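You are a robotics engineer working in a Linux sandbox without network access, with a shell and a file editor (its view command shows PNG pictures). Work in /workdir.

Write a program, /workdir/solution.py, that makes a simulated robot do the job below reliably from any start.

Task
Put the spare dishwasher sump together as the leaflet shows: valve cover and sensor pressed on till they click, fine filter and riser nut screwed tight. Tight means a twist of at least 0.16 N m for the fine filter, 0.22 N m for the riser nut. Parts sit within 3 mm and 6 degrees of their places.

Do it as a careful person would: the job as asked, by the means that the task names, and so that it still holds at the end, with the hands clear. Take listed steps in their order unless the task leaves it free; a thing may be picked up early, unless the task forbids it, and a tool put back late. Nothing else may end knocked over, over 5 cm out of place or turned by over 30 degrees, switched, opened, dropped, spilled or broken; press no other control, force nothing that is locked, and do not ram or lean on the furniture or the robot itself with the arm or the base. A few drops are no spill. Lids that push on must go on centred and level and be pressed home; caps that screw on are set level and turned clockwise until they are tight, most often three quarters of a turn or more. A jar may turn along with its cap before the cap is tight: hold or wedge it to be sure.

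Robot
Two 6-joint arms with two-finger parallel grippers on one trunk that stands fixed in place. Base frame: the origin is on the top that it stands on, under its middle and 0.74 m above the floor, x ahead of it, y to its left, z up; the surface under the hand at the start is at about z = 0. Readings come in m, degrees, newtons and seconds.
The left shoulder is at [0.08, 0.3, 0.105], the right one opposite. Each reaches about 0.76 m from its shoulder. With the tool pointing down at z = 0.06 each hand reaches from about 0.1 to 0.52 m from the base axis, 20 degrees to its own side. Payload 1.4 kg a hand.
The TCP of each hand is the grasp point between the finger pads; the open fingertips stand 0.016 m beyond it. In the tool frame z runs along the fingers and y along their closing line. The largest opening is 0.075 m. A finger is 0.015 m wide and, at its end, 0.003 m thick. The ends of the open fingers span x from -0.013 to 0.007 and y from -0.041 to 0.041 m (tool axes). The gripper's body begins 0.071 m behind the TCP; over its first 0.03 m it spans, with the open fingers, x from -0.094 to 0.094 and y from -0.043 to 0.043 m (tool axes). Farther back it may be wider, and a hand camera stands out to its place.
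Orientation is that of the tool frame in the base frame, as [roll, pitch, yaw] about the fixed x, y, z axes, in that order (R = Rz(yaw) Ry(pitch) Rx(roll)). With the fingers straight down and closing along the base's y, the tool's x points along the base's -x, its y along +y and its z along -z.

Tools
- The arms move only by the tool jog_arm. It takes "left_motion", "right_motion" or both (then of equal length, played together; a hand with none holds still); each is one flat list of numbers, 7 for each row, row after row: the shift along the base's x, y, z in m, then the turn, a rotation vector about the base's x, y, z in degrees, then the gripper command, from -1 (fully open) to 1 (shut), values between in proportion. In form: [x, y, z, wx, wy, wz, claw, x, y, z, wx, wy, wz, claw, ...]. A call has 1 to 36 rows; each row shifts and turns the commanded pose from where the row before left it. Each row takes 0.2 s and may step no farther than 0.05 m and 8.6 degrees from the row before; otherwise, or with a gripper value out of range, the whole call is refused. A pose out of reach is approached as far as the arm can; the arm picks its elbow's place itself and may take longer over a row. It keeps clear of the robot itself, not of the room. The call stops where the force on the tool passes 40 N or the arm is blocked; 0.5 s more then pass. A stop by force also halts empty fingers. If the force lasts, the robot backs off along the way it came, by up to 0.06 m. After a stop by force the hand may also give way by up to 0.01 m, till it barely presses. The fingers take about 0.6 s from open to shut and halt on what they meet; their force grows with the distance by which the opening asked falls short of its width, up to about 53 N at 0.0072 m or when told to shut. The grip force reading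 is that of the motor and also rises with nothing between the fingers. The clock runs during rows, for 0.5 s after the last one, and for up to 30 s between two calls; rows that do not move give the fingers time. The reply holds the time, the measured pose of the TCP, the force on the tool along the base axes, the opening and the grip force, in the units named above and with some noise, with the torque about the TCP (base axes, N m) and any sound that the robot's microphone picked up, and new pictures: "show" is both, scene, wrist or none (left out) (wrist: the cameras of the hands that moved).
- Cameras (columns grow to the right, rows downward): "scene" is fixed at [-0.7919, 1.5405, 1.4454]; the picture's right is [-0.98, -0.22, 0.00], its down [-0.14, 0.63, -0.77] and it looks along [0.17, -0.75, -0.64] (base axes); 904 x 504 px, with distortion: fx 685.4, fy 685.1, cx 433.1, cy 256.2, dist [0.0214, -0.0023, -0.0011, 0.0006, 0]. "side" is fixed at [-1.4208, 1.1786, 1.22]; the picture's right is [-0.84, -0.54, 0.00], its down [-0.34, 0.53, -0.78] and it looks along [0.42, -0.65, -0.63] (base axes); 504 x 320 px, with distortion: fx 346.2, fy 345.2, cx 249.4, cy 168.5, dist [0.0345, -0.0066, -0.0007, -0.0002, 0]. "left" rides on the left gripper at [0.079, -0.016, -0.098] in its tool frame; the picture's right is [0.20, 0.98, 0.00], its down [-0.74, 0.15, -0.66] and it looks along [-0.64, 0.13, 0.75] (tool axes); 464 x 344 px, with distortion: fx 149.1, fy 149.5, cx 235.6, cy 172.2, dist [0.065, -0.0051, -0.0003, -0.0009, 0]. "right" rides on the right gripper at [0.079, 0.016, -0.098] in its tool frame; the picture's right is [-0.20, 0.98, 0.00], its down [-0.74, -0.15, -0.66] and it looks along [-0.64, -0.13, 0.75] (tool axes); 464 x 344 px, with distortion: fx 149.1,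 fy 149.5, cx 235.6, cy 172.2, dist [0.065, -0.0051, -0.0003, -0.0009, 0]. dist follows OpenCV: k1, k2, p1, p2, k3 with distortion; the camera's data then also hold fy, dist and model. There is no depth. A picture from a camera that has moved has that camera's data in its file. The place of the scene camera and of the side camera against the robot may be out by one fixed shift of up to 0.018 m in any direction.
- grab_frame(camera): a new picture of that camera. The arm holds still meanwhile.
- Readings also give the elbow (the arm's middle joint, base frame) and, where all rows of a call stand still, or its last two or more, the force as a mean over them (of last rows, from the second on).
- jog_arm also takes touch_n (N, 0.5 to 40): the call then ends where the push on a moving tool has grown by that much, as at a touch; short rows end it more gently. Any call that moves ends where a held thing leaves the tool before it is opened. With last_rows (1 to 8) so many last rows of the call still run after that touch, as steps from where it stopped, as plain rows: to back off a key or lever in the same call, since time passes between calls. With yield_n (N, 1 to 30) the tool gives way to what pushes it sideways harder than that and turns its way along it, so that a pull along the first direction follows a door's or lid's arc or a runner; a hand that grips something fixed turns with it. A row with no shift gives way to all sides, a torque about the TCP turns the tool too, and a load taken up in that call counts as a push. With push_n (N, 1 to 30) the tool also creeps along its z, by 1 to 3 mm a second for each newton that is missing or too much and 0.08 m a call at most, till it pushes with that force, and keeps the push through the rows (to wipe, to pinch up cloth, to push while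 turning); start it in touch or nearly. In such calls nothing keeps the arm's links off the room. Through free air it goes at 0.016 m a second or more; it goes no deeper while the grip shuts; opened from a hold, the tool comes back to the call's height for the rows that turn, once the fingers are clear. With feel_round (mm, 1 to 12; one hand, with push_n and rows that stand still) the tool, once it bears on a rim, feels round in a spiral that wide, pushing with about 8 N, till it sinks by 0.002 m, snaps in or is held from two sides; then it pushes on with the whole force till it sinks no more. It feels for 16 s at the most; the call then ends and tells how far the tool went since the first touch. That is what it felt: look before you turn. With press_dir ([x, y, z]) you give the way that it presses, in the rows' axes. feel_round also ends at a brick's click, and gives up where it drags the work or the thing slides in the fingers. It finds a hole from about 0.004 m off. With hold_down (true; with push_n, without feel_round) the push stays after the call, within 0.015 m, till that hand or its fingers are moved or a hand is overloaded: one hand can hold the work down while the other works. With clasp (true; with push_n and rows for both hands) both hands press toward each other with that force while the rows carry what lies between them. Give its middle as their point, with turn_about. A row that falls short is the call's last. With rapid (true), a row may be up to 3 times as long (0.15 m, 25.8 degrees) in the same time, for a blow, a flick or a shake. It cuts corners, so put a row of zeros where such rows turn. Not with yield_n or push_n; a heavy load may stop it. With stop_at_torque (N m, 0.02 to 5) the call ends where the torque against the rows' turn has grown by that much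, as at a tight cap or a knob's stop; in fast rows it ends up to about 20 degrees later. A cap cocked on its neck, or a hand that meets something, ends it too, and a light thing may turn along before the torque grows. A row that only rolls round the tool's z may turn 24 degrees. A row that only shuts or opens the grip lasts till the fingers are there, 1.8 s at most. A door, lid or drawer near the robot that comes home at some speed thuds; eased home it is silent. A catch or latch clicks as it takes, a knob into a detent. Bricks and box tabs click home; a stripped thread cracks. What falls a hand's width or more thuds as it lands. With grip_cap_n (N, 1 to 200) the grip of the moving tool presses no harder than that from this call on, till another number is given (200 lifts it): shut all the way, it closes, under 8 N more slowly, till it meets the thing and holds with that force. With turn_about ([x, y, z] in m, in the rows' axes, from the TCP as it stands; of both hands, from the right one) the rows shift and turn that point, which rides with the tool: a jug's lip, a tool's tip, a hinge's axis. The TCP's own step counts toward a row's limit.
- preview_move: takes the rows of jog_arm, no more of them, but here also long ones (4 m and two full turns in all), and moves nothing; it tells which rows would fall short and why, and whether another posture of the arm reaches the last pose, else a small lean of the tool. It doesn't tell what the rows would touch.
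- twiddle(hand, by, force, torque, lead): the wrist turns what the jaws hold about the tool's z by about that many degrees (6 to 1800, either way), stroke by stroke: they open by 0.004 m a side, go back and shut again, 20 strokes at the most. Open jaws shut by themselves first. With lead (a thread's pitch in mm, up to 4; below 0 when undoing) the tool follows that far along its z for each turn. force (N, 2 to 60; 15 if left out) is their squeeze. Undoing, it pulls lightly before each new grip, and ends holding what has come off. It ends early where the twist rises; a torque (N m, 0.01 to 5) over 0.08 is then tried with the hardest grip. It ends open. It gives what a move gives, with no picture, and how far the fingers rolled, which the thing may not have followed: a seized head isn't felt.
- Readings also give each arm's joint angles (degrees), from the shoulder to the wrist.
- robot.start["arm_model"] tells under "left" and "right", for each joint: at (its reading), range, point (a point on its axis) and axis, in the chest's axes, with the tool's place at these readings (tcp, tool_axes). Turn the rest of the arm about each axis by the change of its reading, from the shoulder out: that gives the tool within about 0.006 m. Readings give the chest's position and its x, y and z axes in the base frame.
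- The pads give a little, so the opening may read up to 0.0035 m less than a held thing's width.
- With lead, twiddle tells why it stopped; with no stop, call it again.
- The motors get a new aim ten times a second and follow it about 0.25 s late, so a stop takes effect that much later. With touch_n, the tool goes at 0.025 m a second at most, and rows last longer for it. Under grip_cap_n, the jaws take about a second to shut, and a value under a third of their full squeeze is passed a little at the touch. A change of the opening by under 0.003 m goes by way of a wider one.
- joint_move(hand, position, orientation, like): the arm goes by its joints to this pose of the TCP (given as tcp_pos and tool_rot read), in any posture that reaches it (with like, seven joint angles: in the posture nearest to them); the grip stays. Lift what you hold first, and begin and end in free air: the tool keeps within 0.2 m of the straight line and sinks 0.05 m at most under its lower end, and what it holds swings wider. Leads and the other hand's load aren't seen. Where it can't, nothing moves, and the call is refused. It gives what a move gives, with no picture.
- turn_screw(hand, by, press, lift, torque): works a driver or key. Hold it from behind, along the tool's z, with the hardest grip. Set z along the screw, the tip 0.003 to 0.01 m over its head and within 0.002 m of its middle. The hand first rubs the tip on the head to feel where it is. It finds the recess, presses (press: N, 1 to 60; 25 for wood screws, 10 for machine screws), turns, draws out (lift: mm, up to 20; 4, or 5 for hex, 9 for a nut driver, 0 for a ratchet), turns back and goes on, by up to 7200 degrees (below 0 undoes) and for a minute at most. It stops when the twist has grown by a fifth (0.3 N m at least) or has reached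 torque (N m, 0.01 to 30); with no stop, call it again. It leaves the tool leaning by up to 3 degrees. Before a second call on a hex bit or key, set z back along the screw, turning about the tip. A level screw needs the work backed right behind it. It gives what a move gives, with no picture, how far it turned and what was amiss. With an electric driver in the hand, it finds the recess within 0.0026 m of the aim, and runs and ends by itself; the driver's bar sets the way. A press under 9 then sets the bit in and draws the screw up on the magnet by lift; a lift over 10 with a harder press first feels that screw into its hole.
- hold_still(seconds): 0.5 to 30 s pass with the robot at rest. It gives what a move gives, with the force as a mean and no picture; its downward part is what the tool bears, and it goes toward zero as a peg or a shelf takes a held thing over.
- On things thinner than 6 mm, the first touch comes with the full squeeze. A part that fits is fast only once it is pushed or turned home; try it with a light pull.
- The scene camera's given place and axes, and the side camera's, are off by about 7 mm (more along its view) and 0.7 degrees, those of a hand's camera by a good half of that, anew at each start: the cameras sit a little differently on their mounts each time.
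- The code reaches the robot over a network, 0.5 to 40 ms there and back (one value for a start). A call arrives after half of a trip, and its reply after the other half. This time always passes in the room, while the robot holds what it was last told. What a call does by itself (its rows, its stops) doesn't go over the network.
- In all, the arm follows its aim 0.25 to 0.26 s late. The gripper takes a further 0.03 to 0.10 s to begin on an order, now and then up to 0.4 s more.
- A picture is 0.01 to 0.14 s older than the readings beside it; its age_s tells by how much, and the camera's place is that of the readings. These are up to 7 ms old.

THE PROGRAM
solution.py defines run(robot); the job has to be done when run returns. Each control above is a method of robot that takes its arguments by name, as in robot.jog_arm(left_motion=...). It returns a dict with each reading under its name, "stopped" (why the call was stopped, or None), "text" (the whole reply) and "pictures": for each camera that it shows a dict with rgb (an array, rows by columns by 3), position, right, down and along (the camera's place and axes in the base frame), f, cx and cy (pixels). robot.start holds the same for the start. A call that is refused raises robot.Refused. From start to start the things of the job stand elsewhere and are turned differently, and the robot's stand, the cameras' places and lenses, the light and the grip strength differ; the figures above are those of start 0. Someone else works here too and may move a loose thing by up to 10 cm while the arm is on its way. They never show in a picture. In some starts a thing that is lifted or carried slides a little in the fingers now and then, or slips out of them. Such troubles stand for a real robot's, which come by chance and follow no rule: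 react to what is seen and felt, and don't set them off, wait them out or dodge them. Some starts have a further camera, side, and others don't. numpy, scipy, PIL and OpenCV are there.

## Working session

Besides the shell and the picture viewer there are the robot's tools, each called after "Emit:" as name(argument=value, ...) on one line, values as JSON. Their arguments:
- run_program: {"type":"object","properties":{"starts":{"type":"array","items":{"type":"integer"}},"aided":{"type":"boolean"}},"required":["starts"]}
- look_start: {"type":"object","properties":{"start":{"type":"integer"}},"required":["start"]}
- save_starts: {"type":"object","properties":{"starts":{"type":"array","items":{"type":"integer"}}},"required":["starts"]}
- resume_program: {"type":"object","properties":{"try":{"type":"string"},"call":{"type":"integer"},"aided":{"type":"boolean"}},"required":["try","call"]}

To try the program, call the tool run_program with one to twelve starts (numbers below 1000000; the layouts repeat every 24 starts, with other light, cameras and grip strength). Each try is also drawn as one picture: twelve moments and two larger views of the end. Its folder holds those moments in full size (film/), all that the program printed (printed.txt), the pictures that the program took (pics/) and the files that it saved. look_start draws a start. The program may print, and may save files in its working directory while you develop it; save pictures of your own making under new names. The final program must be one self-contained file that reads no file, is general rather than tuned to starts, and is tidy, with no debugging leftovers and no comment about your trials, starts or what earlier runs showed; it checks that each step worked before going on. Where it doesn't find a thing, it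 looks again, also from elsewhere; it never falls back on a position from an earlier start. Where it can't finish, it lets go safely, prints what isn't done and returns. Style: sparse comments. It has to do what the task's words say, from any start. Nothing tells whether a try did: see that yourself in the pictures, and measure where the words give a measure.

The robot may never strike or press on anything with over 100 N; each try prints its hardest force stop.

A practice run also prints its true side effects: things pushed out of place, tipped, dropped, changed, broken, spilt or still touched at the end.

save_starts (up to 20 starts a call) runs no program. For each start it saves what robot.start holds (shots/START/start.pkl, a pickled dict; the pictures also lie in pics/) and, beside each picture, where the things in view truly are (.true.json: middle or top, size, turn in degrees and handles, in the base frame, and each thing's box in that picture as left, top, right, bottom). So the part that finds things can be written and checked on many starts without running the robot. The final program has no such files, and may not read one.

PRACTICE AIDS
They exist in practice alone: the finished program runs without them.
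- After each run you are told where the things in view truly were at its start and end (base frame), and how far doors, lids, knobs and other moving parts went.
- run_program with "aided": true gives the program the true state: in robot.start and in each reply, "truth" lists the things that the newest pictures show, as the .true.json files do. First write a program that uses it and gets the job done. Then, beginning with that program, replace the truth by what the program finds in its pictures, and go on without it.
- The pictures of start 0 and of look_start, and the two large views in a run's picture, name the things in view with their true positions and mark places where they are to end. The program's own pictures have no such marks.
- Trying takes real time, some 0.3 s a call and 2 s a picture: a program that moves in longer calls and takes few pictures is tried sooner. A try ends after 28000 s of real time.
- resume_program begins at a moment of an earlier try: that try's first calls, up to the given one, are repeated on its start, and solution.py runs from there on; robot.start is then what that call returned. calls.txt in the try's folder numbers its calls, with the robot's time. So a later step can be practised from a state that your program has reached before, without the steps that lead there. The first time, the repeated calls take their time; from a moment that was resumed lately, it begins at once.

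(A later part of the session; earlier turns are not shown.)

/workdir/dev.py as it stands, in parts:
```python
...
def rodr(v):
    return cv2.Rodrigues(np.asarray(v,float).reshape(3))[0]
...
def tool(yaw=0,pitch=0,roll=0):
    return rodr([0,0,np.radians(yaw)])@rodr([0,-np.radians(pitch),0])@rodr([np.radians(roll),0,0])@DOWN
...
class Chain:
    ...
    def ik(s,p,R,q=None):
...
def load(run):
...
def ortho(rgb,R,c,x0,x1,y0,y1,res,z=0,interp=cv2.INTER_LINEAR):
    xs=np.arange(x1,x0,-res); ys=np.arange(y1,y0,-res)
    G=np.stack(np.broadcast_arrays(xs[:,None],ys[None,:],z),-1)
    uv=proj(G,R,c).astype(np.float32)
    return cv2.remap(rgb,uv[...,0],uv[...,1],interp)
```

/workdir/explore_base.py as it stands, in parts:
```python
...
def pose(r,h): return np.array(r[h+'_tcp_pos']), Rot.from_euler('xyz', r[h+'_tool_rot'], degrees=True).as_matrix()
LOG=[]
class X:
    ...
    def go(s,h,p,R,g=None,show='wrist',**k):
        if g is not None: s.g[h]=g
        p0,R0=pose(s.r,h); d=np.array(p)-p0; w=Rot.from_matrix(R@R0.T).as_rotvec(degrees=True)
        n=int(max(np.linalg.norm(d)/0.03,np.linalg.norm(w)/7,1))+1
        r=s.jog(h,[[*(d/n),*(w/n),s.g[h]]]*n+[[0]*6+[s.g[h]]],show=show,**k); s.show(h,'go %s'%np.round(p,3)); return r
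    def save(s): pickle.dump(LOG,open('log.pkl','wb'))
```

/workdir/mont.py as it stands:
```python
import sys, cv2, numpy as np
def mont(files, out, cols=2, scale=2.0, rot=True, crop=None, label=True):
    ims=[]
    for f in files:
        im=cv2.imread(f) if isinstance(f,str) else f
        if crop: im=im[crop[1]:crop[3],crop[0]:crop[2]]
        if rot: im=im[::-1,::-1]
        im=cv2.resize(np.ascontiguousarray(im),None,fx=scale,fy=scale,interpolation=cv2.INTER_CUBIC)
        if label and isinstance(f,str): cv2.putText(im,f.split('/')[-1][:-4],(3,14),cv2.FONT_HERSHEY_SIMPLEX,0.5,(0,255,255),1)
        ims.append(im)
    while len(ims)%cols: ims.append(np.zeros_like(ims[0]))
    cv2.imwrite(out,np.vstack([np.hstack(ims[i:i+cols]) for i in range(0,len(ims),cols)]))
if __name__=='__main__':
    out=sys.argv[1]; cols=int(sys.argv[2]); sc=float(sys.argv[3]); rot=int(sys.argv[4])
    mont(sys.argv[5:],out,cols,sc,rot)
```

View /workdir/v/a.png

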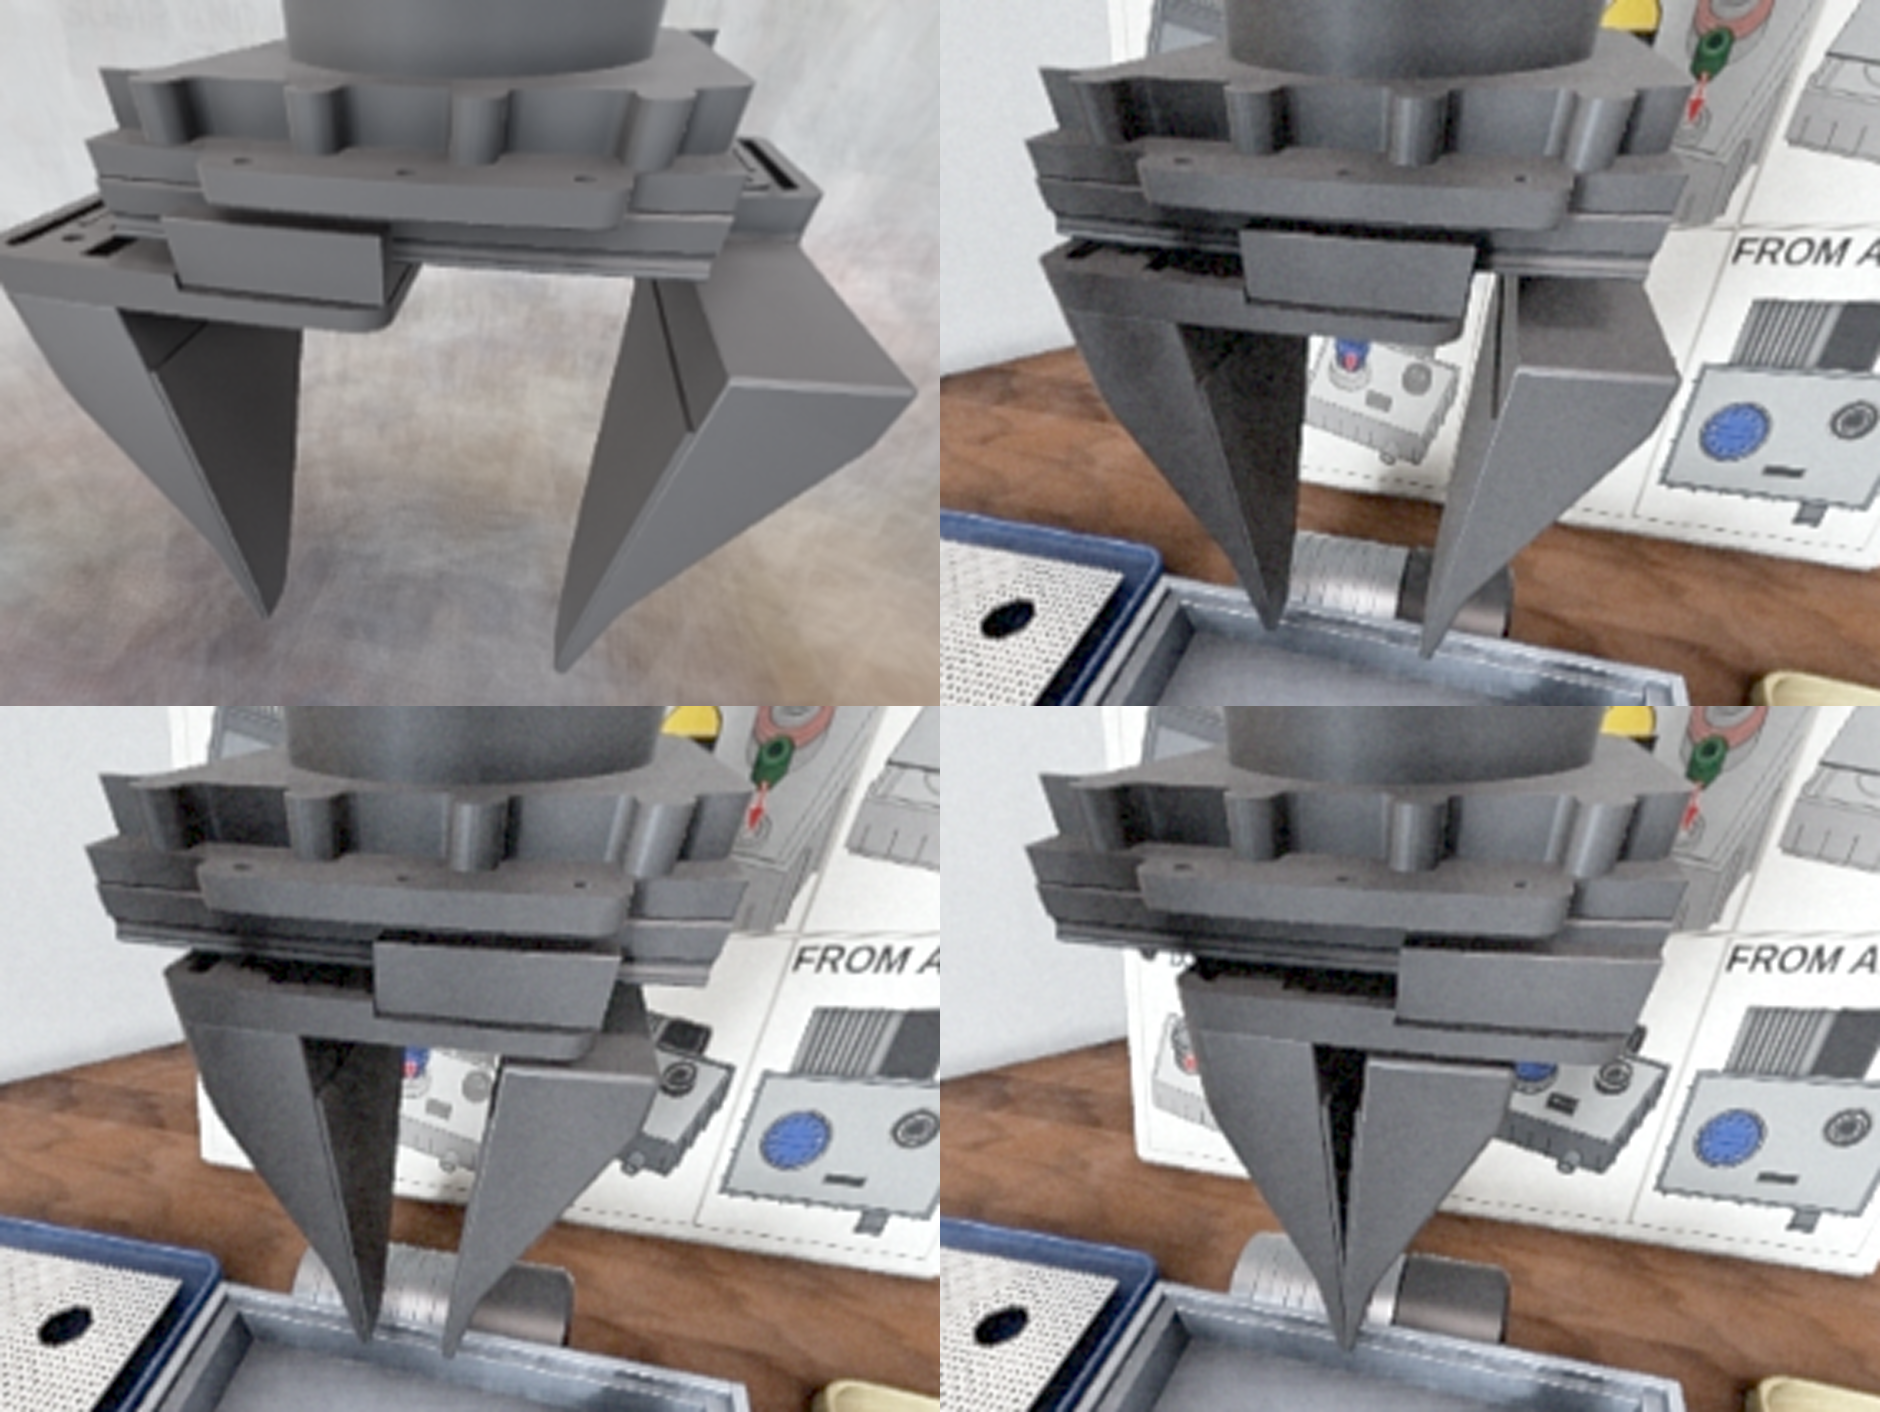

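```bash
cd /workdir; python3 - <<'E'
from dev import *
from mont import mont
V=pickle.load(open('runs/005_start0/V.pkl','rb'))
res=0.0012; x0,x1,y0,y1=-0.15,0.95,-0.8,1.0
st=[]
for v in V:
    if v['n']<100 or v['w']<0.07: continue
    m=np.mean([u['rgb'] for u in V if u['h']==v['h']],0).std(-1)
    sd=np.std([u['rgb'].mean(-1) for u in V if u['h']==v['h'] and u['w']>0.07],0) if not st or v['h']!=last else sd
    last=v['h']
    mk=np.ones((344,464),np.uint8); cv2.fillPoly(mk,[np.array([[100,344],[80,230],[175,130],[290,130],[375,260],[330,344]])],0)
    im=ortho(np.dstack([v['rgb'],mk*255]),v['R'],v['c'],x0,x1,y0,y1,res)
    xs=np.arange(x1,x0,-res); ys=np.arange(y1,y0,-res)
    d=np.hypot(xs[:,None]-v['c'][0],ys[None]-v['c'][1])/v['c'][2]
    d[im[...,3]<250]=99
    if not st: best=d.copy(); out=im[...,:3].copy(); st=[1]
    b=d<best; out[b]=im[...,:3][b]; best[b]=d[b]
out=np.ascontiguousarray(out[...,::-1])
for x in np.arange(-0.1,0.95,0.1):
    cv2.line(out,(0,int((x1-x)/res)),(2000,int((x1-x)/res)),(0,255,255),1); cv2.putText(out,'%.1f'%x,(0,int((x1-x)/res)),0,0.5,(0,255,0),1)
for y in np.arange(-0.7,1.0,0.1):
    cv2.line(out,(int((y1-y)/res),0),(int((y1-y)/res),2000),(0,255,255),1); cv2.putText(out,'%.1f'%y,(int((y1-y)/res),12),0,0.5,(0,255,0),1)
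cv2.imwrite('v/a.png',out)
E
```

```text
(no output)
```

View /workdir/v/a.png

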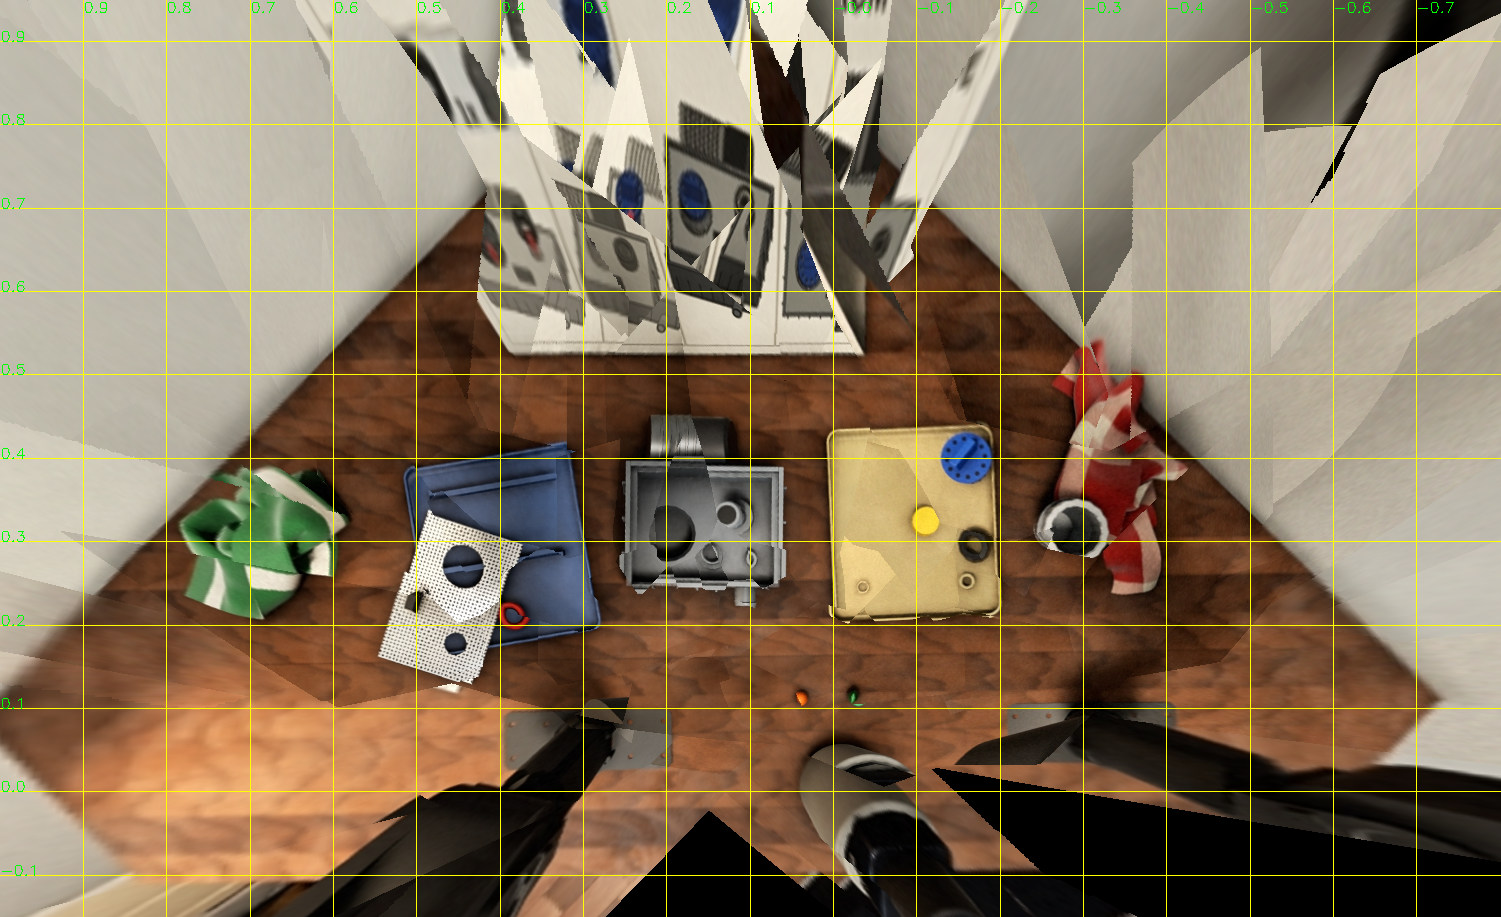

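```bash
cd /workdir
cat >> explore_base.py <<'E'
MIR=np.diag([1.,-1,1])
def both(x,p,R,g=-1,show='wrist'):
    D={}
    for h,pp,RR in (('left',np.array(p),R),('right',MIR@p,MIR@R@MIR)):
        p0,R0=pose(x.r,h); D[h]=(pp-p0,Rot.from_matrix(RR@R0.T).as_rotvec(degrees=True)); x.g[h]=g
    n=int(max(max(np.linalg.norm(d)/0.035,np.linalg.norm(w)/8,1) for d,w in D.values()))+1
    r=x.robot.jog_arm(**{h+'_motion':[float(v) for v in [*(d/n),*(w/n),g]*n+[0]*6+[g]] for h,(d,w) in D.items()},show=show); x.r=r; LOG.append(r)
    for k in r:
        if 'reach' in k: print(p,k,r[k])
    if r['stopped']: print(p,r['stopped'])
E
cat explore_base.py > solution.py; cat >> solution.py <<'E'
def run(robot):
    x=X(robot)
    for p,R in [((0.22,0.19,0.15),tool(-35)),((0.22,0.19,0.15),tool(-130)),((0.17,0.14,0.09),tool(-55)),((0.22,0.19,0.15),tool(60)),
                ((0.31,0.2,0.14),tool(75)),((0.32,0.2,0.14),tool(-20)),((0.31,0.2,0.14),tool(-110)),((0.25,0.15,0.2),tool(-35,20)),
                ((0.2,0.2,0.12),tool(-35,0,22)),((0.22,0.28,0.12),tool(-10,0,-22)),
                ((0.2,0.42,0.14),tool(-50)),((0.2,0.42,0.14),tool(40)),((0.2,0.42,0.14),tool(125)),((0.18,0.36,0.11),tool(30,-15))]:
        both(x,p,R)
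    for g in (-1,0,0.8): both(x,(0.3,0.33,0.25),tool(10,50),g)
    if abs(robot.start['left_tcp_pos'][2]-0.1138)<0.0003:
        x.go('right',[0.3,-0.15,0.15],tool(0),-1,show='none')
        x.go('left',[0.3,0.2,0.2],tool(-40,70),-1,show='none')
        T=tool(-90,90)
        for a,g in ((60,-1),(90,-1),(90,0.9),(60,0.9),(30,0.9),(105,0.9),(105,-0.3)):
            x.go('left',[0.225,-0.02,0.165],T@rodr([0,0,np.radians(-a)]),g,show='none')
            x.go('right',[0.3,-0.05,0.15],tool(0),-1)
    x.save()
E
python3 - <<'E'
from dev import *
S=pickle.load(open('shots/0/start.pkl','rb')); c=Chain(S,'left')
for a in (-90,90):
    R=tool(-90,90)@rodr([0,0,np.radians(a)]); q,ok=c.ik(np.array([0.225,-0.02,0.165]),R,np.radians([40,0,120,0,60,0])); print(a,ok,np.degrees(q).round(),R[:,0])
E
```

```text
-90 True [ 36.   4. 154. -68.  36.  90.] [-1. -0. -0.]
90 True [ 52. -12. 167. -66.  52. -90.] [ 1.  0. -0.]
```

Emit:
run_program(starts=[0,1,2,3,5,7])

```text
start 0: the program ran to its end; ended at 69 s after 33 calls; force stops 0; side effects: none; picture: runs/006_start0/film.png
truly, at the start (base frame, m): spare sump unit middle [0.319, 0.159, 0.041], turned -91.0 degrees; valve ball middle [0.105, 0.045, 0.008], turned -162.0 degrees; riser seal middle [0.207, 0.387, 0.016], turned -81.0 degrees; sieve plate middle [0.227, 0.458, 0.025], turned 161.0 degrees; coarse strainer middle [0.376, -0.162, 0.029], turned 140.0 degrees; valve cover middle [0.31, -0.104, 0.012], turned 136.0 degrees; water sensor middle [0.107, -0.017, 0.01], turned -61.0 degrees; fine filter middle [0.303, -0.259, 0.034], turned -104.0 degrees; riser nut middle [0.281, -0.165, 0.013], turned 38.0 degrees; red tea towel middle [0.35, -0.327, 0.02], its own corners [[0.226, -0.326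, 0.001], [0.316, -0.373, 0.001], [0.474, -0.258, 0.001], [0.396, -0.364, 0.02]], 19% lying open; blue parts tray middle [0.284, 0.399, 0.008], turned -81.0 degrees; beige parts tray middle [0.309, -0.091, 0.007], turned -88.0 degrees; sump leaflet middle [0.61, 0.17, 0.133], turned -91.0 degrees; green glass cloth middle [0.303, 0.647, 0.022], its own corners [[0.358, 0.699, 0.007], [0.318, 0.6, 0.001], [0.367, 0.617, 0.032], [0.238, 0.773, 0.001]], 25% lying open; beige narrow tray middle [0.311, -0.184, -0.305], turned -90.0 degrees
truly, at the end (base frame, m): spare sump unit middle [0.319, 0.159, 0.041], turned -91.0 degrees; valve ball middle [0.105, 0.045, 0.008], turned -162.0 degrees; riser seal middle [0.207, 0.387, 0.016], turned -81.0 degrees; sieve plate middle [0.227, 0.458, 0.025], turned 161.0 degrees; coarse strainer middle [0.376, -0.162, 0.029], turned 140.0 degrees; valve cover middle [0.31, -0.104, 0.012], turned 136.0 degrees; water sensor middle [0.107, -0.017, 0.01], turned -61.0 degrees; fine filter middle [0.303, -0.259, 0.034], turned -104.0 degrees; riser nut middle [0.281, -0.165, 0.013], turned 38.0 degrees; beige parts tray middle [0.309, -0.091, 0.007], turned -88.0 degrees; red tea towel middle [0.35, -0.327, 0.02], its own corners [[0.226, -0.326, 0.001], [0.316, -0.373, 0.001], [0.474, -0.258, 0.001], [0.396, -0.364, 0.02]], 19% lying open; sump leaflet middle [0.61, 0.17, 0.133], turned -91.0 degrees; blue parts tray middle [0.284, 0.399, 0.008], turned -81.0 degrees
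go [ 0.3  -0.15  0.15] right [0.3007, -0.1502, 0.1501] [-179.8, 0.5, 179.7] [-0.1, -0.8, 0.2] 0.075 0.0 None 44.3 []
go [0.3 0.2 0.2] left [0.2989, 0.2009, 0.1995] [-179.2, 70.0, 140.9] [-0.8, 1.2, 0.0] 0.0746 0.0 None 46.7 []
go [ 0.225 -0.02   0.165] left [0.2248, -0.0196, 0.1673] [-89.7, 30.1, -179.5] [-0.7, -0.6, 1.3] 0.0746 0.2 None 49.6 []
go [ 0.3  -0.05  0.15] right [0.3011, -0.0508, 0.1497] [179.7, -0.2, -179.8] [-1.1, -1.8, -0.9] 0.075 0.0 None 51.2 []
go [ 0.225 -0.02   0.165] left [0.2237, -0.022, 0.1646] [-89.9, 0.0, 179.6] [-0.4, -0.6, -0.1] 0.0746 0.0 None 52.9 []
go [ 0.3  -0.05  0.15] right [0.2998, -0.0488, 0.1504] [-180.0, -0.1, 179.9] [1.8, 0.0, -0.8] 0.075 0.1 None 54.1 []
go [ 0.225 -0.02   0.165] left [0.2252, -0.0204, 0.1638] [-90.0, -0.1, 179.9] [0.8, -1.1, -1.0] 0.003 0.1 None 55.2 []
go [ 0.3  -0.05  0.15] right [0.3004, -0.05, 0.1494] [-179.9, -0.2, 179.8] [0.6, 0.7, 1.1] 0.075 0.1 None 56.4 []
go [ 0.225 -0.02   0.165] left [0.2252, -0.0186, 0.1643] [-90.0, 29.7, -180.0] [0.7, -0.3, -0.8] 0.003 0.0 None 58.1 []
go [ 0.3  -0.05  0.15] right [0.3, -0.0496, 0.1493] [-179.9, 0.0, 179.9] [1.2, 0.9, 0.0] 0.075 0.1 None 59.3 []
go [ 0.225 -0.02   0.165] left [0.2266, -0.0204, 0.1654] [-90.1, 60.1, 179.9] [-0.4, 0.8, -0.5] 0.003 0.0 None 61.0 []
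go [ 0.3  -0.05  0.15] right [0.3, -0.0501, 0.1494] [-179.9, -0.1, 179.9] [1.0, 0.4, 0.1] 0.075 0.0 None 62.2 []
go [ 0.225 -0.02   0.165] left [0.2243, -0.0208, 0.1671] [-90.0, -14.7, 180.0] [-0.8, 0.8, 2.0] 0.003 0.1 None 65.2 []
go [ 0.3  -0.05  0.15] right [0.3001, -0.05, 0.1503] [179.8, 0.1, -179.8] [0.3, 0.4, 1.0] 0.075 0.1 None 66.3 []
go [ 0.225 -0.02   0.165] left [0.2249, -0.0209, 0.1638] [-89.8, -15.0, 179.9] [-0.4, -0.5, 0.4] 0.0485 0.0 None 68.0 []
go [ 0.3  -0.05  0.15] right [0.2998, -0.0503, 0.1507] [179.8, 0.1, -179.8] [-0.6, 0.4, -0.2] 0.075 0.1 None 69.1 []

start 1: the program ran to its end; ended at 34 s after 17 calls; force stops 0; side effects: none; picture: runs/006_start1/film.png
truly, at the start (base frame, m): spare sump unit middle [0.262, 0.201, 0.041], turned -87.0 degrees; riser seal middle [0.159, 0.431, 0.016], turned -87.0 degrees; sieve plate middle [0.266, 0.436, 0.026], turned -87.0 degrees; coarse strainer middle [0.095, 0.103, 0.025], turned -132.0 degrees; valve cover middle [0.074, -0.159, 0.008], turned -21.0 degrees; fine filter middle [0.403, -0.168, 0.034], turned -110.0 degrees; riser nut middle [0.216, -0.067, 0.013], turned -144.0 degrees; red tea towel middle [0.315, -0.288, 0.021], its own corners [[0.189, -0.292, 0.001], [0.281, -0.338, 0.001], [0.454, -0.237, 0.001], [0.345, -0.334, 0.023]], 19% lying open; sump leaflet middle [0.55, 0.191, 0.133], turned -90.0 degrees; beige parts tray middle [0.266, -0.044, 0.007], turned -90.0 degrees; blue parts tray middle [0.236, 0.435, 0.008], turned -87.0 degrees; green glass cloth middle [0.268, 0.682, 0.022], its own corners [[0.322, 0.734, 0.007], [0.283, 0.636, 0.001], [0.331, 0.653, 0.032], [0.203, 0.808, 0.001]], 25% lying open; drain pump motor middle [0.325, 0.191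, -0.271], turned -90.0 degrees; spares tray middle [0.325, 0.351, -0.306], turned -90.0 degrees; beige narrow tray middle [0.275, -0.149, -0.305], turned -90.0 degrees; spray disc middle [0.205, -0.149, -0.302], turned -90.0 degrees
truly, at the end (base frame, m): spare sump unit middle [0.262, 0.201, 0.041], turned -87.0 degrees; valve ball middle [0.178, -0.099, 0.012], turned -173.0 degrees; riser seal middle [0.159, 0.431, 0.016], turned -87.0 degrees; sieve plate middle [0.266, 0.436, 0.026], turned -87.0 degrees; coarse strainer middle [0.095, 0.103, 0.025], turned -132.0 degrees; valve cover middle [0.074, -0.159, 0.008], turned -21.0 degrees; water sensor middle [0.105, -0.101, 0.01], turned 176.0 degrees; fine filter middle [0.403, -0.168, 0.034], turned -110.0 degrees; riser nut middle [0.216, -0.067, 0.013], turned -144.0 degrees; blue parts tray middle [0.236, 0.435, 0.008], turned -87.0 degrees; red tea towel middle [0.315, -0.288, 0.021], its own corners [[0.189, -0.292, 0.001], [0.281, -0.338, 0.001], [0.454, -0.237, 0.001], [0.345, -0.334, 0.023]], 19% lying open; green glass cloth middle [0.268, 0.682, 0.022], its own corners [[0.322, 0.734, 0.007], [0.283, 0.636, 0.001], [0.331, 0.653, 0.032], [0.203, 0.808, 0.001]], 25% lying open; beige parts tray middle [0.266, -0.044, 0.007], turned -90.0 degrees; sump leaflet middle [0.55, 0.191, 0.133], turned -90.0 degrees
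(0.2, 0.42, 0.14) stopped in row 6 (right hand): the arm was blocked; the commanded pose is now the measured one
(0.2, 0.42, 0.14) stopped in row 5 (right hand): the arm was blocked; the commanded pose is now the measured one
(0.2, 0.42, 0.14) stopped in row 4 (right hand): the arm was blocked (forearm on something outside); the commanded pose is now the measured one
(0.18, 0.36, 0.11) right hand out of reach, approached as far as the arm can row 1 (row 1: joint 4 at its end (1 is at the shoulder); short by 0.007 m and 8.0 degrees)
(0.3, 0.33, 0.25) right hand out of reach, approached as far as the arm can row 1 (row 1: joint 4 at its end (1 is at the shoulder); short by 0.021 m and 8.0 degrees)
(0.3, 0.33, 0.25) right hand out of reach, approached as far as the arm can row 1 (row 1: joint 4 at its end (1 is at the shoulder); short by 0.022 m and 8.0 degrees)
(0.3, 0.33, 0.25) right hand out of reach, approached as far as the arm can row 1 (row 1: joint 4 at its end (1 is at the shoulder); short by 0.021 m and 8.0 degrees)

start 2: the program ran to its end; ended at 42 s after 17 calls; force stops 0; side effects: none; picture: runs/006_start2/film.png
truly, at the start (base frame, m): spare sump unit middle [0.295, 0.152, 0.041], turned -95.0 degrees; valve ball middle [0.442, -0.138, 0.008], turned 137.0 degrees; sieve plate middle [0.32, 0.49, 0.025], turned -146.0 degrees; coarse strainer middle [0.351, -0.259, 0.025], turned -27.0 degrees; valve cover middle [0.151, -0.032, 0.008], turned -59.0 degrees; water sensor middle [0.243, -0.035, 0.014], turned 90.0 degrees; fine filter middle [0.363, -0.027, 0.038], turned -90.0 degrees; riser nut middle [0.101, -0.131, 0.009], turned -39.0 degrees; red tea towel middle [0.348, -0.327, 0.024], its own corners [[0.224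, -0.326, 0.001], [0.316, -0.374, 0.001], [0.489, -0.275, 0.001], [0.394, -0.366, 0.005]], 18% lying open; blue parts tray middle [0.273, 0.398, 0.008], turned -90.0 degrees; beige parts tray middle [0.301, -0.079, 0.007], turned -90.0 degrees; sump leaflet middle [0.586, 0.156, 0.133], turned -90.0 degrees; green glass cloth middle [0.303, 0.647, 0.022], its own corners [[0.358, 0.699, 0.007], [0.318, 0.6, 0.001], [0.367, 0.617, 0.032], [0.238, 0.773, 0.001]], 25% lying open; beige narrow tray middle [0.311, -0.184, -0.305], turned -90.0 degrees
truly, at the end (base frame, m): spare sump unit middle [0.295, 0.152, 0.041], turned -95.0 degrees; valve ball middle [0.442, -0.138, 0.008], turned 137.0 degrees; riser seal middle [0.195, 0.398, 0.016], turned -90.0 degrees; sieve plate middle [0.32, 0.49, 0.025], turned -146.0 degrees; coarse strainer middle [0.351, -0.259, 0.025], turned -27.0 degrees; valve cover middle [0.151, -0.032, 0.008], turned -59.0 degrees; water sensor middle [0.243, -0.035, 0.014], turned 90.0 degrees; fine filter middle [0.363, -0.027, 0.038], turned -90.0 degrees; riser nut middle [0.101, -0.131, 0.009], turned -39.0 degrees; blue parts tray middle [0.273, 0.398, 0.008], turned -90.0 degrees; red tea towel middle [0.348, -0.327, 0.024], its own corners [[0.224, -0.326, 0.001], [0.316, -0.374, 0.001], [0.489, -0.275, 0.001], [0.394, -0.366, 0.005]], 18% lying open; sump leaflet middle [0.586, 0.156, 0.133], turned -90.0 degrees; beige parts tray middle [0.301, -0.079, 0.007], turned -90.0 degrees; green glass cloth middle [0.303, 0.647, 0.022], its own corners [[0.358, 0.699, 0.007], [0.318, 0.6, 0.001], [0.367, 0.617, 0.032], [0.238, 0.773, 0.001]], 25% lying open

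start 3: the program ran to its end; ended at 42 s after 17 calls; force stops 0; side effects: none; picture: runs/006_start3/film.png
truly, at the start (base frame, m): spare sump unit middle [0.3, 0.156, 0.041], turned -87.0 degrees; valve ball middle [0.147, 0.078, 0.008], turned 127.0 degrees; riser seal middle [0.223, 0.39, 0.016], turned -90.0 degrees; sieve plate middle [0.389, 0.45, 0.025], turned -70.0 degrees; coarse strainer middle [0.438, -0.086, 0.025], turned -138.0 degrees; valve cover middle [0.256, -0.154, 0.012], turned -170.0 degrees; water sensor middle [0.417, -0.246, 0.01], turned -166.0 degrees; fine filter middle [0.363, -0.027, 0.038], turned -90.0 degrees; riser nut middle [0.078, -0.121, 0.009], turned -123.0 degrees; red tea towel middle [0.35, -0.323, 0.021], its own corners [[0.225, -0.327, 0.001], [0.316, -0.373, 0.001], [0.49, -0.273, 0.001], [0.38, -0.37, 0.023]], 19% lying open; blue parts tray middle [0.301, 0.39, 0.008], turned -90.0 degrees; beige parts tray middle [0.301, -0.079, 0.007], turned -90.0 degrees; sump leaflet middle [0.586, 0.156, 0.133], turned -90.0 degrees; green glass cloth middle [0.303, 0.647, 0.022], its own corners [[0.358, 0.699, 0.007], [0.318, 0.6, 0.001], [0.367, 0.617, 0.032], [0.238, 0.773, 0.001]], 25% lying open
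truly, at the end (base frame, m): spare sump unit middle [0.3, 0.156, 0.041], turned -87.0 degrees; valve ball middle [0.147, 0.078, 0.008], turned 127.0 degrees; riser seal middle [0.223, 0.39, 0.016], turned -90.0 degrees; sieve plate middle [0.389, 0.45, 0.025], turned -70.0 degrees; coarse strainer middle [0.438, -0.086, 0.025], turned -138.0 degrees; valve cover middle [0.256, -0.154, 0.012], turned -170.0 degrees; water sensor middle [0.417, -0.246, 0.01], turned -166.0 degrees; fine filter middle [0.363, -0.027, 0.038], turned -90.0 degrees; riser nut middle [0.078, -0.121, 0.009], turned -123.0 degrees; red tea towel middle [0.35, -0.323, 0.021], its own corners [[0.225, -0.327, 0.001], [0.316, -0.373, 0.001], [0.49, -0.273, 0.001], [0.38, -0.37, 0.023]], 19% lying open; blue parts tray middle [0.301, 0.39, 0.008], turned -90.0 degrees; beige parts tray middle [0.301, -0.079, 0.007], turned -90.0 degrees; sump leaflet middle [0.586, 0.156, 0.133], turned -90.0 degrees; green glass cloth middle [0.303, 0.647, 0.022], its own corners [[0.358, 0.699, 0.007], [0.318, 0.6, 0.001], [0.367, 0.617, 0.032], [0.238, 0.773, 0.001]], 25% lying open

start 5: the program ran to its end; ended at 42 s after 17 calls; force stops 0; side effects: none; picture: runs/006_start5/film.png
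truly, at the start (base frame, m): spare sump unit middle [0.313, 0.155, 0.041], turned -86.0 degrees; valve ball middle [0.442, -0.06, 0.008], turned -93.0 degrees; riser seal middle [0.204, 0.382, 0.016], turned -86.0 degrees; sieve plate middle [0.311, 0.39, 0.026], turned -86.0 degrees; coarse strainer middle [0.101, 0.038, 0.025], turned 145.0 degrees; valve cover middle [0.413, -0.229, 0.008], turned -144.0 degrees; water sensor middle [0.04, -0.132, 0.01], turned 134.0 degrees; fine filter middle [0.244, -0.111, 0.038], turned -56.0 degrees; riser nut middle [0.089, -0.079, 0.009], turned 117.0 degrees; red tea towel middle [0.35, -0.323, 0.021], its own corners [[0.225, -0.327, 0.001], [0.316, -0.373, 0.001], [0.49, -0.273, 0.001], [0.38, -0.37, 0.023]], 19% lying open; blue parts tray middle [0.281, 0.388, 0.008], turned -86.0 degrees; beige parts tray middle [0.305, -0.086, 0.007], turned -97.0 degrees; sump leaflet middle [0.599, 0.165, 0.133], turned -93.0 degrees; green glass cloth middle [0.303, 0.647, 0.022], its own corners [[0.358, 0.699, 0.007], [0.318, 0.6, 0.001], [0.367, 0.617, 0.032], [0.238, 0.773, 0.001]], 25% lying open; beige narrow tray middle [0.311, -0.184, -0.305], turned -90.0 degrees; spray disc middle [0.241, -0.184, -0.302], turned -90.0 degrees
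truly, at the end (base frame, m): spare sump unit middle [0.313, 0.155, 0.041], turned -86.0 degrees; riser seal middle [0.204, 0.382, 0.016], turned -86.0 degrees; sieve plate middle [0.311, 0.39, 0.026], turned -86.0 degrees; coarse strainer middle [0.101, 0.038, 0.025], turned 145.0 degrees; valve cover middle [0.413, -0.229, 0.008], turned -144.0 degrees; water sensor middle [0.04, -0.132, 0.01], turned 134.0 degrees; fine filter middle [0.244, -0.111, 0.038], turned -56.0 degrees; riser nut middle [0.089, -0.079, 0.009], turned 117.0 degrees; blue parts tray middle [0.281, 0.388, 0.008], turned -86.0 degrees; red tea towel middle [0.35, -0.323, 0.021], its own corners [[0.225, -0.327, 0.001], [0.316, -0.373, 0.001], [0.49, -0.273, 0.001], [0.38, -0.37, 0.023]], 19% lying open; beige parts tray middle [0.305, -0.086, 0.007], turned -97.0 degrees; sump leaflet middle [0.599, 0.165, 0.133], turned -93.0 degrees; green glass cloth middle [0.303, 0.647, 0.022], its own corners [[0.358, 0.699, 0.007], [0.318, 0.6, 0.001], [0.367, 0.617, 0.032], [0.238, 0.773, 0.001]], 25% lying open

start 7: the program ran to its end; ended at 41 s after 17 calls; force stops 0; side effects: none; picture: runs/006_start7/film.png
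truly, at the start (base frame, m): spare sump unit middle [0.321, 0.152, 0.041], turned -87.0 degrees; valve ball middle [0.214, -0.132, 0.012], turned -53.0 degrees; riser seal middle [0.223, 0.39, 0.016], turned -90.0 degrees; sieve plate middle [0.301, 0.476, 0.025], turned -139.0 degrees; coarse strainer middle [0.394, -0.257, 0.025], turned 163.0 degrees; valve cover middle [0.429, -0.18, 0.008], turned 110.0 degrees; water sensor middle [0.171, 0.05, 0.01], turned 62.0 degrees; fine filter middle [0.296, -0.098, 0.038], turned -27.0 degrees; riser nut middle [0.293, -0.239, 0.009], turned -28.0 degrees; red tea towel middle [0.349, -0.324, 0.021], its own corners [[0.224, -0.327, 0.001], [0.316, -0.373, 0.001], [0.489, -0.273, 0.001], [0.376, -0.37, 0.022]], 19% lying open; blue parts tray middle [0.301, 0.39, 0.008], turned -90.0 degrees; beige parts tray middle [0.301, -0.079, 0.007], turned -90.0 degrees; sump leaflet middle [0.586, 0.156, 0.133], turned -90.0 degrees; green glass cloth middle [0.303, 0.647, 0.022], its own corners [[0.358, 0.699, 0.007], [0.318, 0.6, 0.001], [0.367, 0.617, 0.032], [0.238, 0.773, 0.001]], 25% lying open
truly, at the end (base frame, m): spare sump unit middle [0.321, 0.152, 0.041], turned -87.0 degrees; riser seal middle [0.223, 0.39, 0.016], turned -90.0 degrees; sieve plate middle [0.301, 0.476, 0.025], turned -139.0 degrees; coarse strainer middle [0.394, -0.257, 0.025], turned 163.0 degrees; water sensor middle [0.171, 0.05, 0.01], turned 62.0 degrees; fine filter middle [0.296, -0.098, 0.038], turned -27.0 degrees; riser nut middle [0.293, -0.239, 0.009], turned -28.0 degrees; red tea towel middle [0.349, -0.324, 0.021], its own corners [[0.224, -0.327, 0.001], [0.316, -0.373, 0.001], [0.489, -0.273, 0.001], [0.376, -0.37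, 0.022]], 19% lying open; blue parts tray middle [0.301, 0.39, 0.008], turned -90.0 degrees; beige parts tray middle [0.301, -0.079, 0.007], turned -90.0 degrees; sump leaflet middle [0.586, 0.156, 0.133], turned -90.0 degrees; green glass cloth middle [0.303, 0.647, 0.022], its own corners [[0.358, 0.699, 0.007], [0.318, 0.6, 0.001], [0.367, 0.617, 0.032], [0.238, 0.773, 0.001]], 25% lying open
```

```bash
cd /workdir; ls runs; cut -c1-250 runs/006_start0/printed.txt | head -30;  P=runs/006_start0/pics; python3 mont.py v/a.png 3 1.35 1 $(ls $P/*right.png | tail -6)
```

```text
002_start1
004_start0
005_start0
005_start8
006_start0
006_start1
006_start2
006_start3
006_start5
006_start7
go [ 0.3  -0.15  0.15] right [0.3007, -0.1502, 0.1501] [-179.8, 0.5, 179.7] [-0.1, -0.8, 0.2] 0.075 0.0 None 44.3 []
go [0.3 0.2 0.2] left [0.2989, 0.2009, 0.1995] [-179.2, 70.0, 140.9] [-0.8, 1.2, 0.0] 0.0746 0.0 None 46.7 []
go [ 0.225 -0.02   0.165] left [0.2248, -0.0196, 0.1673] [-89.7, 30.1, -179.5] [-0.7, -0.6, 1.3] 0.0746 0.2 None 49.6 []
go [ 0.3  -0.05  0.15] right [0.3011, -0.0508, 0.1497] [179.7, -0.2, -179.8] [-1.1, -1.8, -0.9] 0.075 0.0 None 51.2 []
go [ 0.225 -0.02   0.165] left [0.2237, -0.022, 0.1646] [-89.9, 0.0, 179.6] [-0.4, -0.6, -0.1] 0.0746 0.0 None 52.9 []
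go [ 0.3  -0.05  0.15] right [0.2998, -0.0488, 0.1504] [-180.0, -0.1, 179.9] [1.8, 0.0, -0.8] 0.075 0.1 None 54.1 []
go [ 0.225 -0.02   0.165] left [0.2252, -0.0204, 0.1638] [-90.0, -0.1, 179.9] [0.8, -1.1, -1.0] 0.003 0.1 None 55.2 []
go [ 0.3  -0.05  0.15] right [0.3004, -0.05, 0.1494] [-179.9, -0.2, 179.8] [0.6, 0.7, 1.1] 0.075 0.1 None 56.4 []
go [ 0.225 -0.02   0.165] left [0.2252, -0.0186, 0.1643] [-90.0, 29.7, -180.0] [0.7, -0.3, -0.8] 0.003 0.0 None 58.1 []
go [ 0.3  -0.05  0.15] right [0.3, -0.0496, 0.1493] [-179.9, 0.0, 179.9] [1.2, 0.9, 0.0] 0.075 0.1 None 59.3 []
go [ 0.225 -0.02   0.165] left [0.2266, -0.0204, 0.1654] [-90.1, 60.1, 179.9] [-0.4, 0.8, -0.5] 0.003 0.0 None 61.0 []
go [ 0.3  -0.05  0.15] right [0.3, -0.0501, 0.1494] [-179.9, -0.1, 179.9] [1.0, 0.4, 0.1] 0.075 0.0 None 62.2 []
go [ 0.225 -0.02   0.165] left [0.2243, -0.0208, 0.1671] [-90.0, -14.7, 180.0] [-0.8, 0.8, 2.0] 0.003 0.1 None 65.2 []
go [ 0.3  -0.05  0.15] right [0.3001, -0.05, 0.1503] [179.8, 0.1, -179.8] [0.3, 0.4, 1.0] 0.075 0.1 None 66.3 []
go [ 0.225 -0.02   0.165] left [0.2249, -0.0209, 0.1638] [-89.8, -15.0, 179.9] [-0.4, -0.5, 0.4] 0.0485 0.0 None 68.0 []
go [ 0.3  -0.05  0.15] right [0.2998, -0.0503, 0.1507] [179.8, 0.1, -179.8] [-0.6, 0.4, -0.2] 0.075 0.1 None 69.1 []
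```

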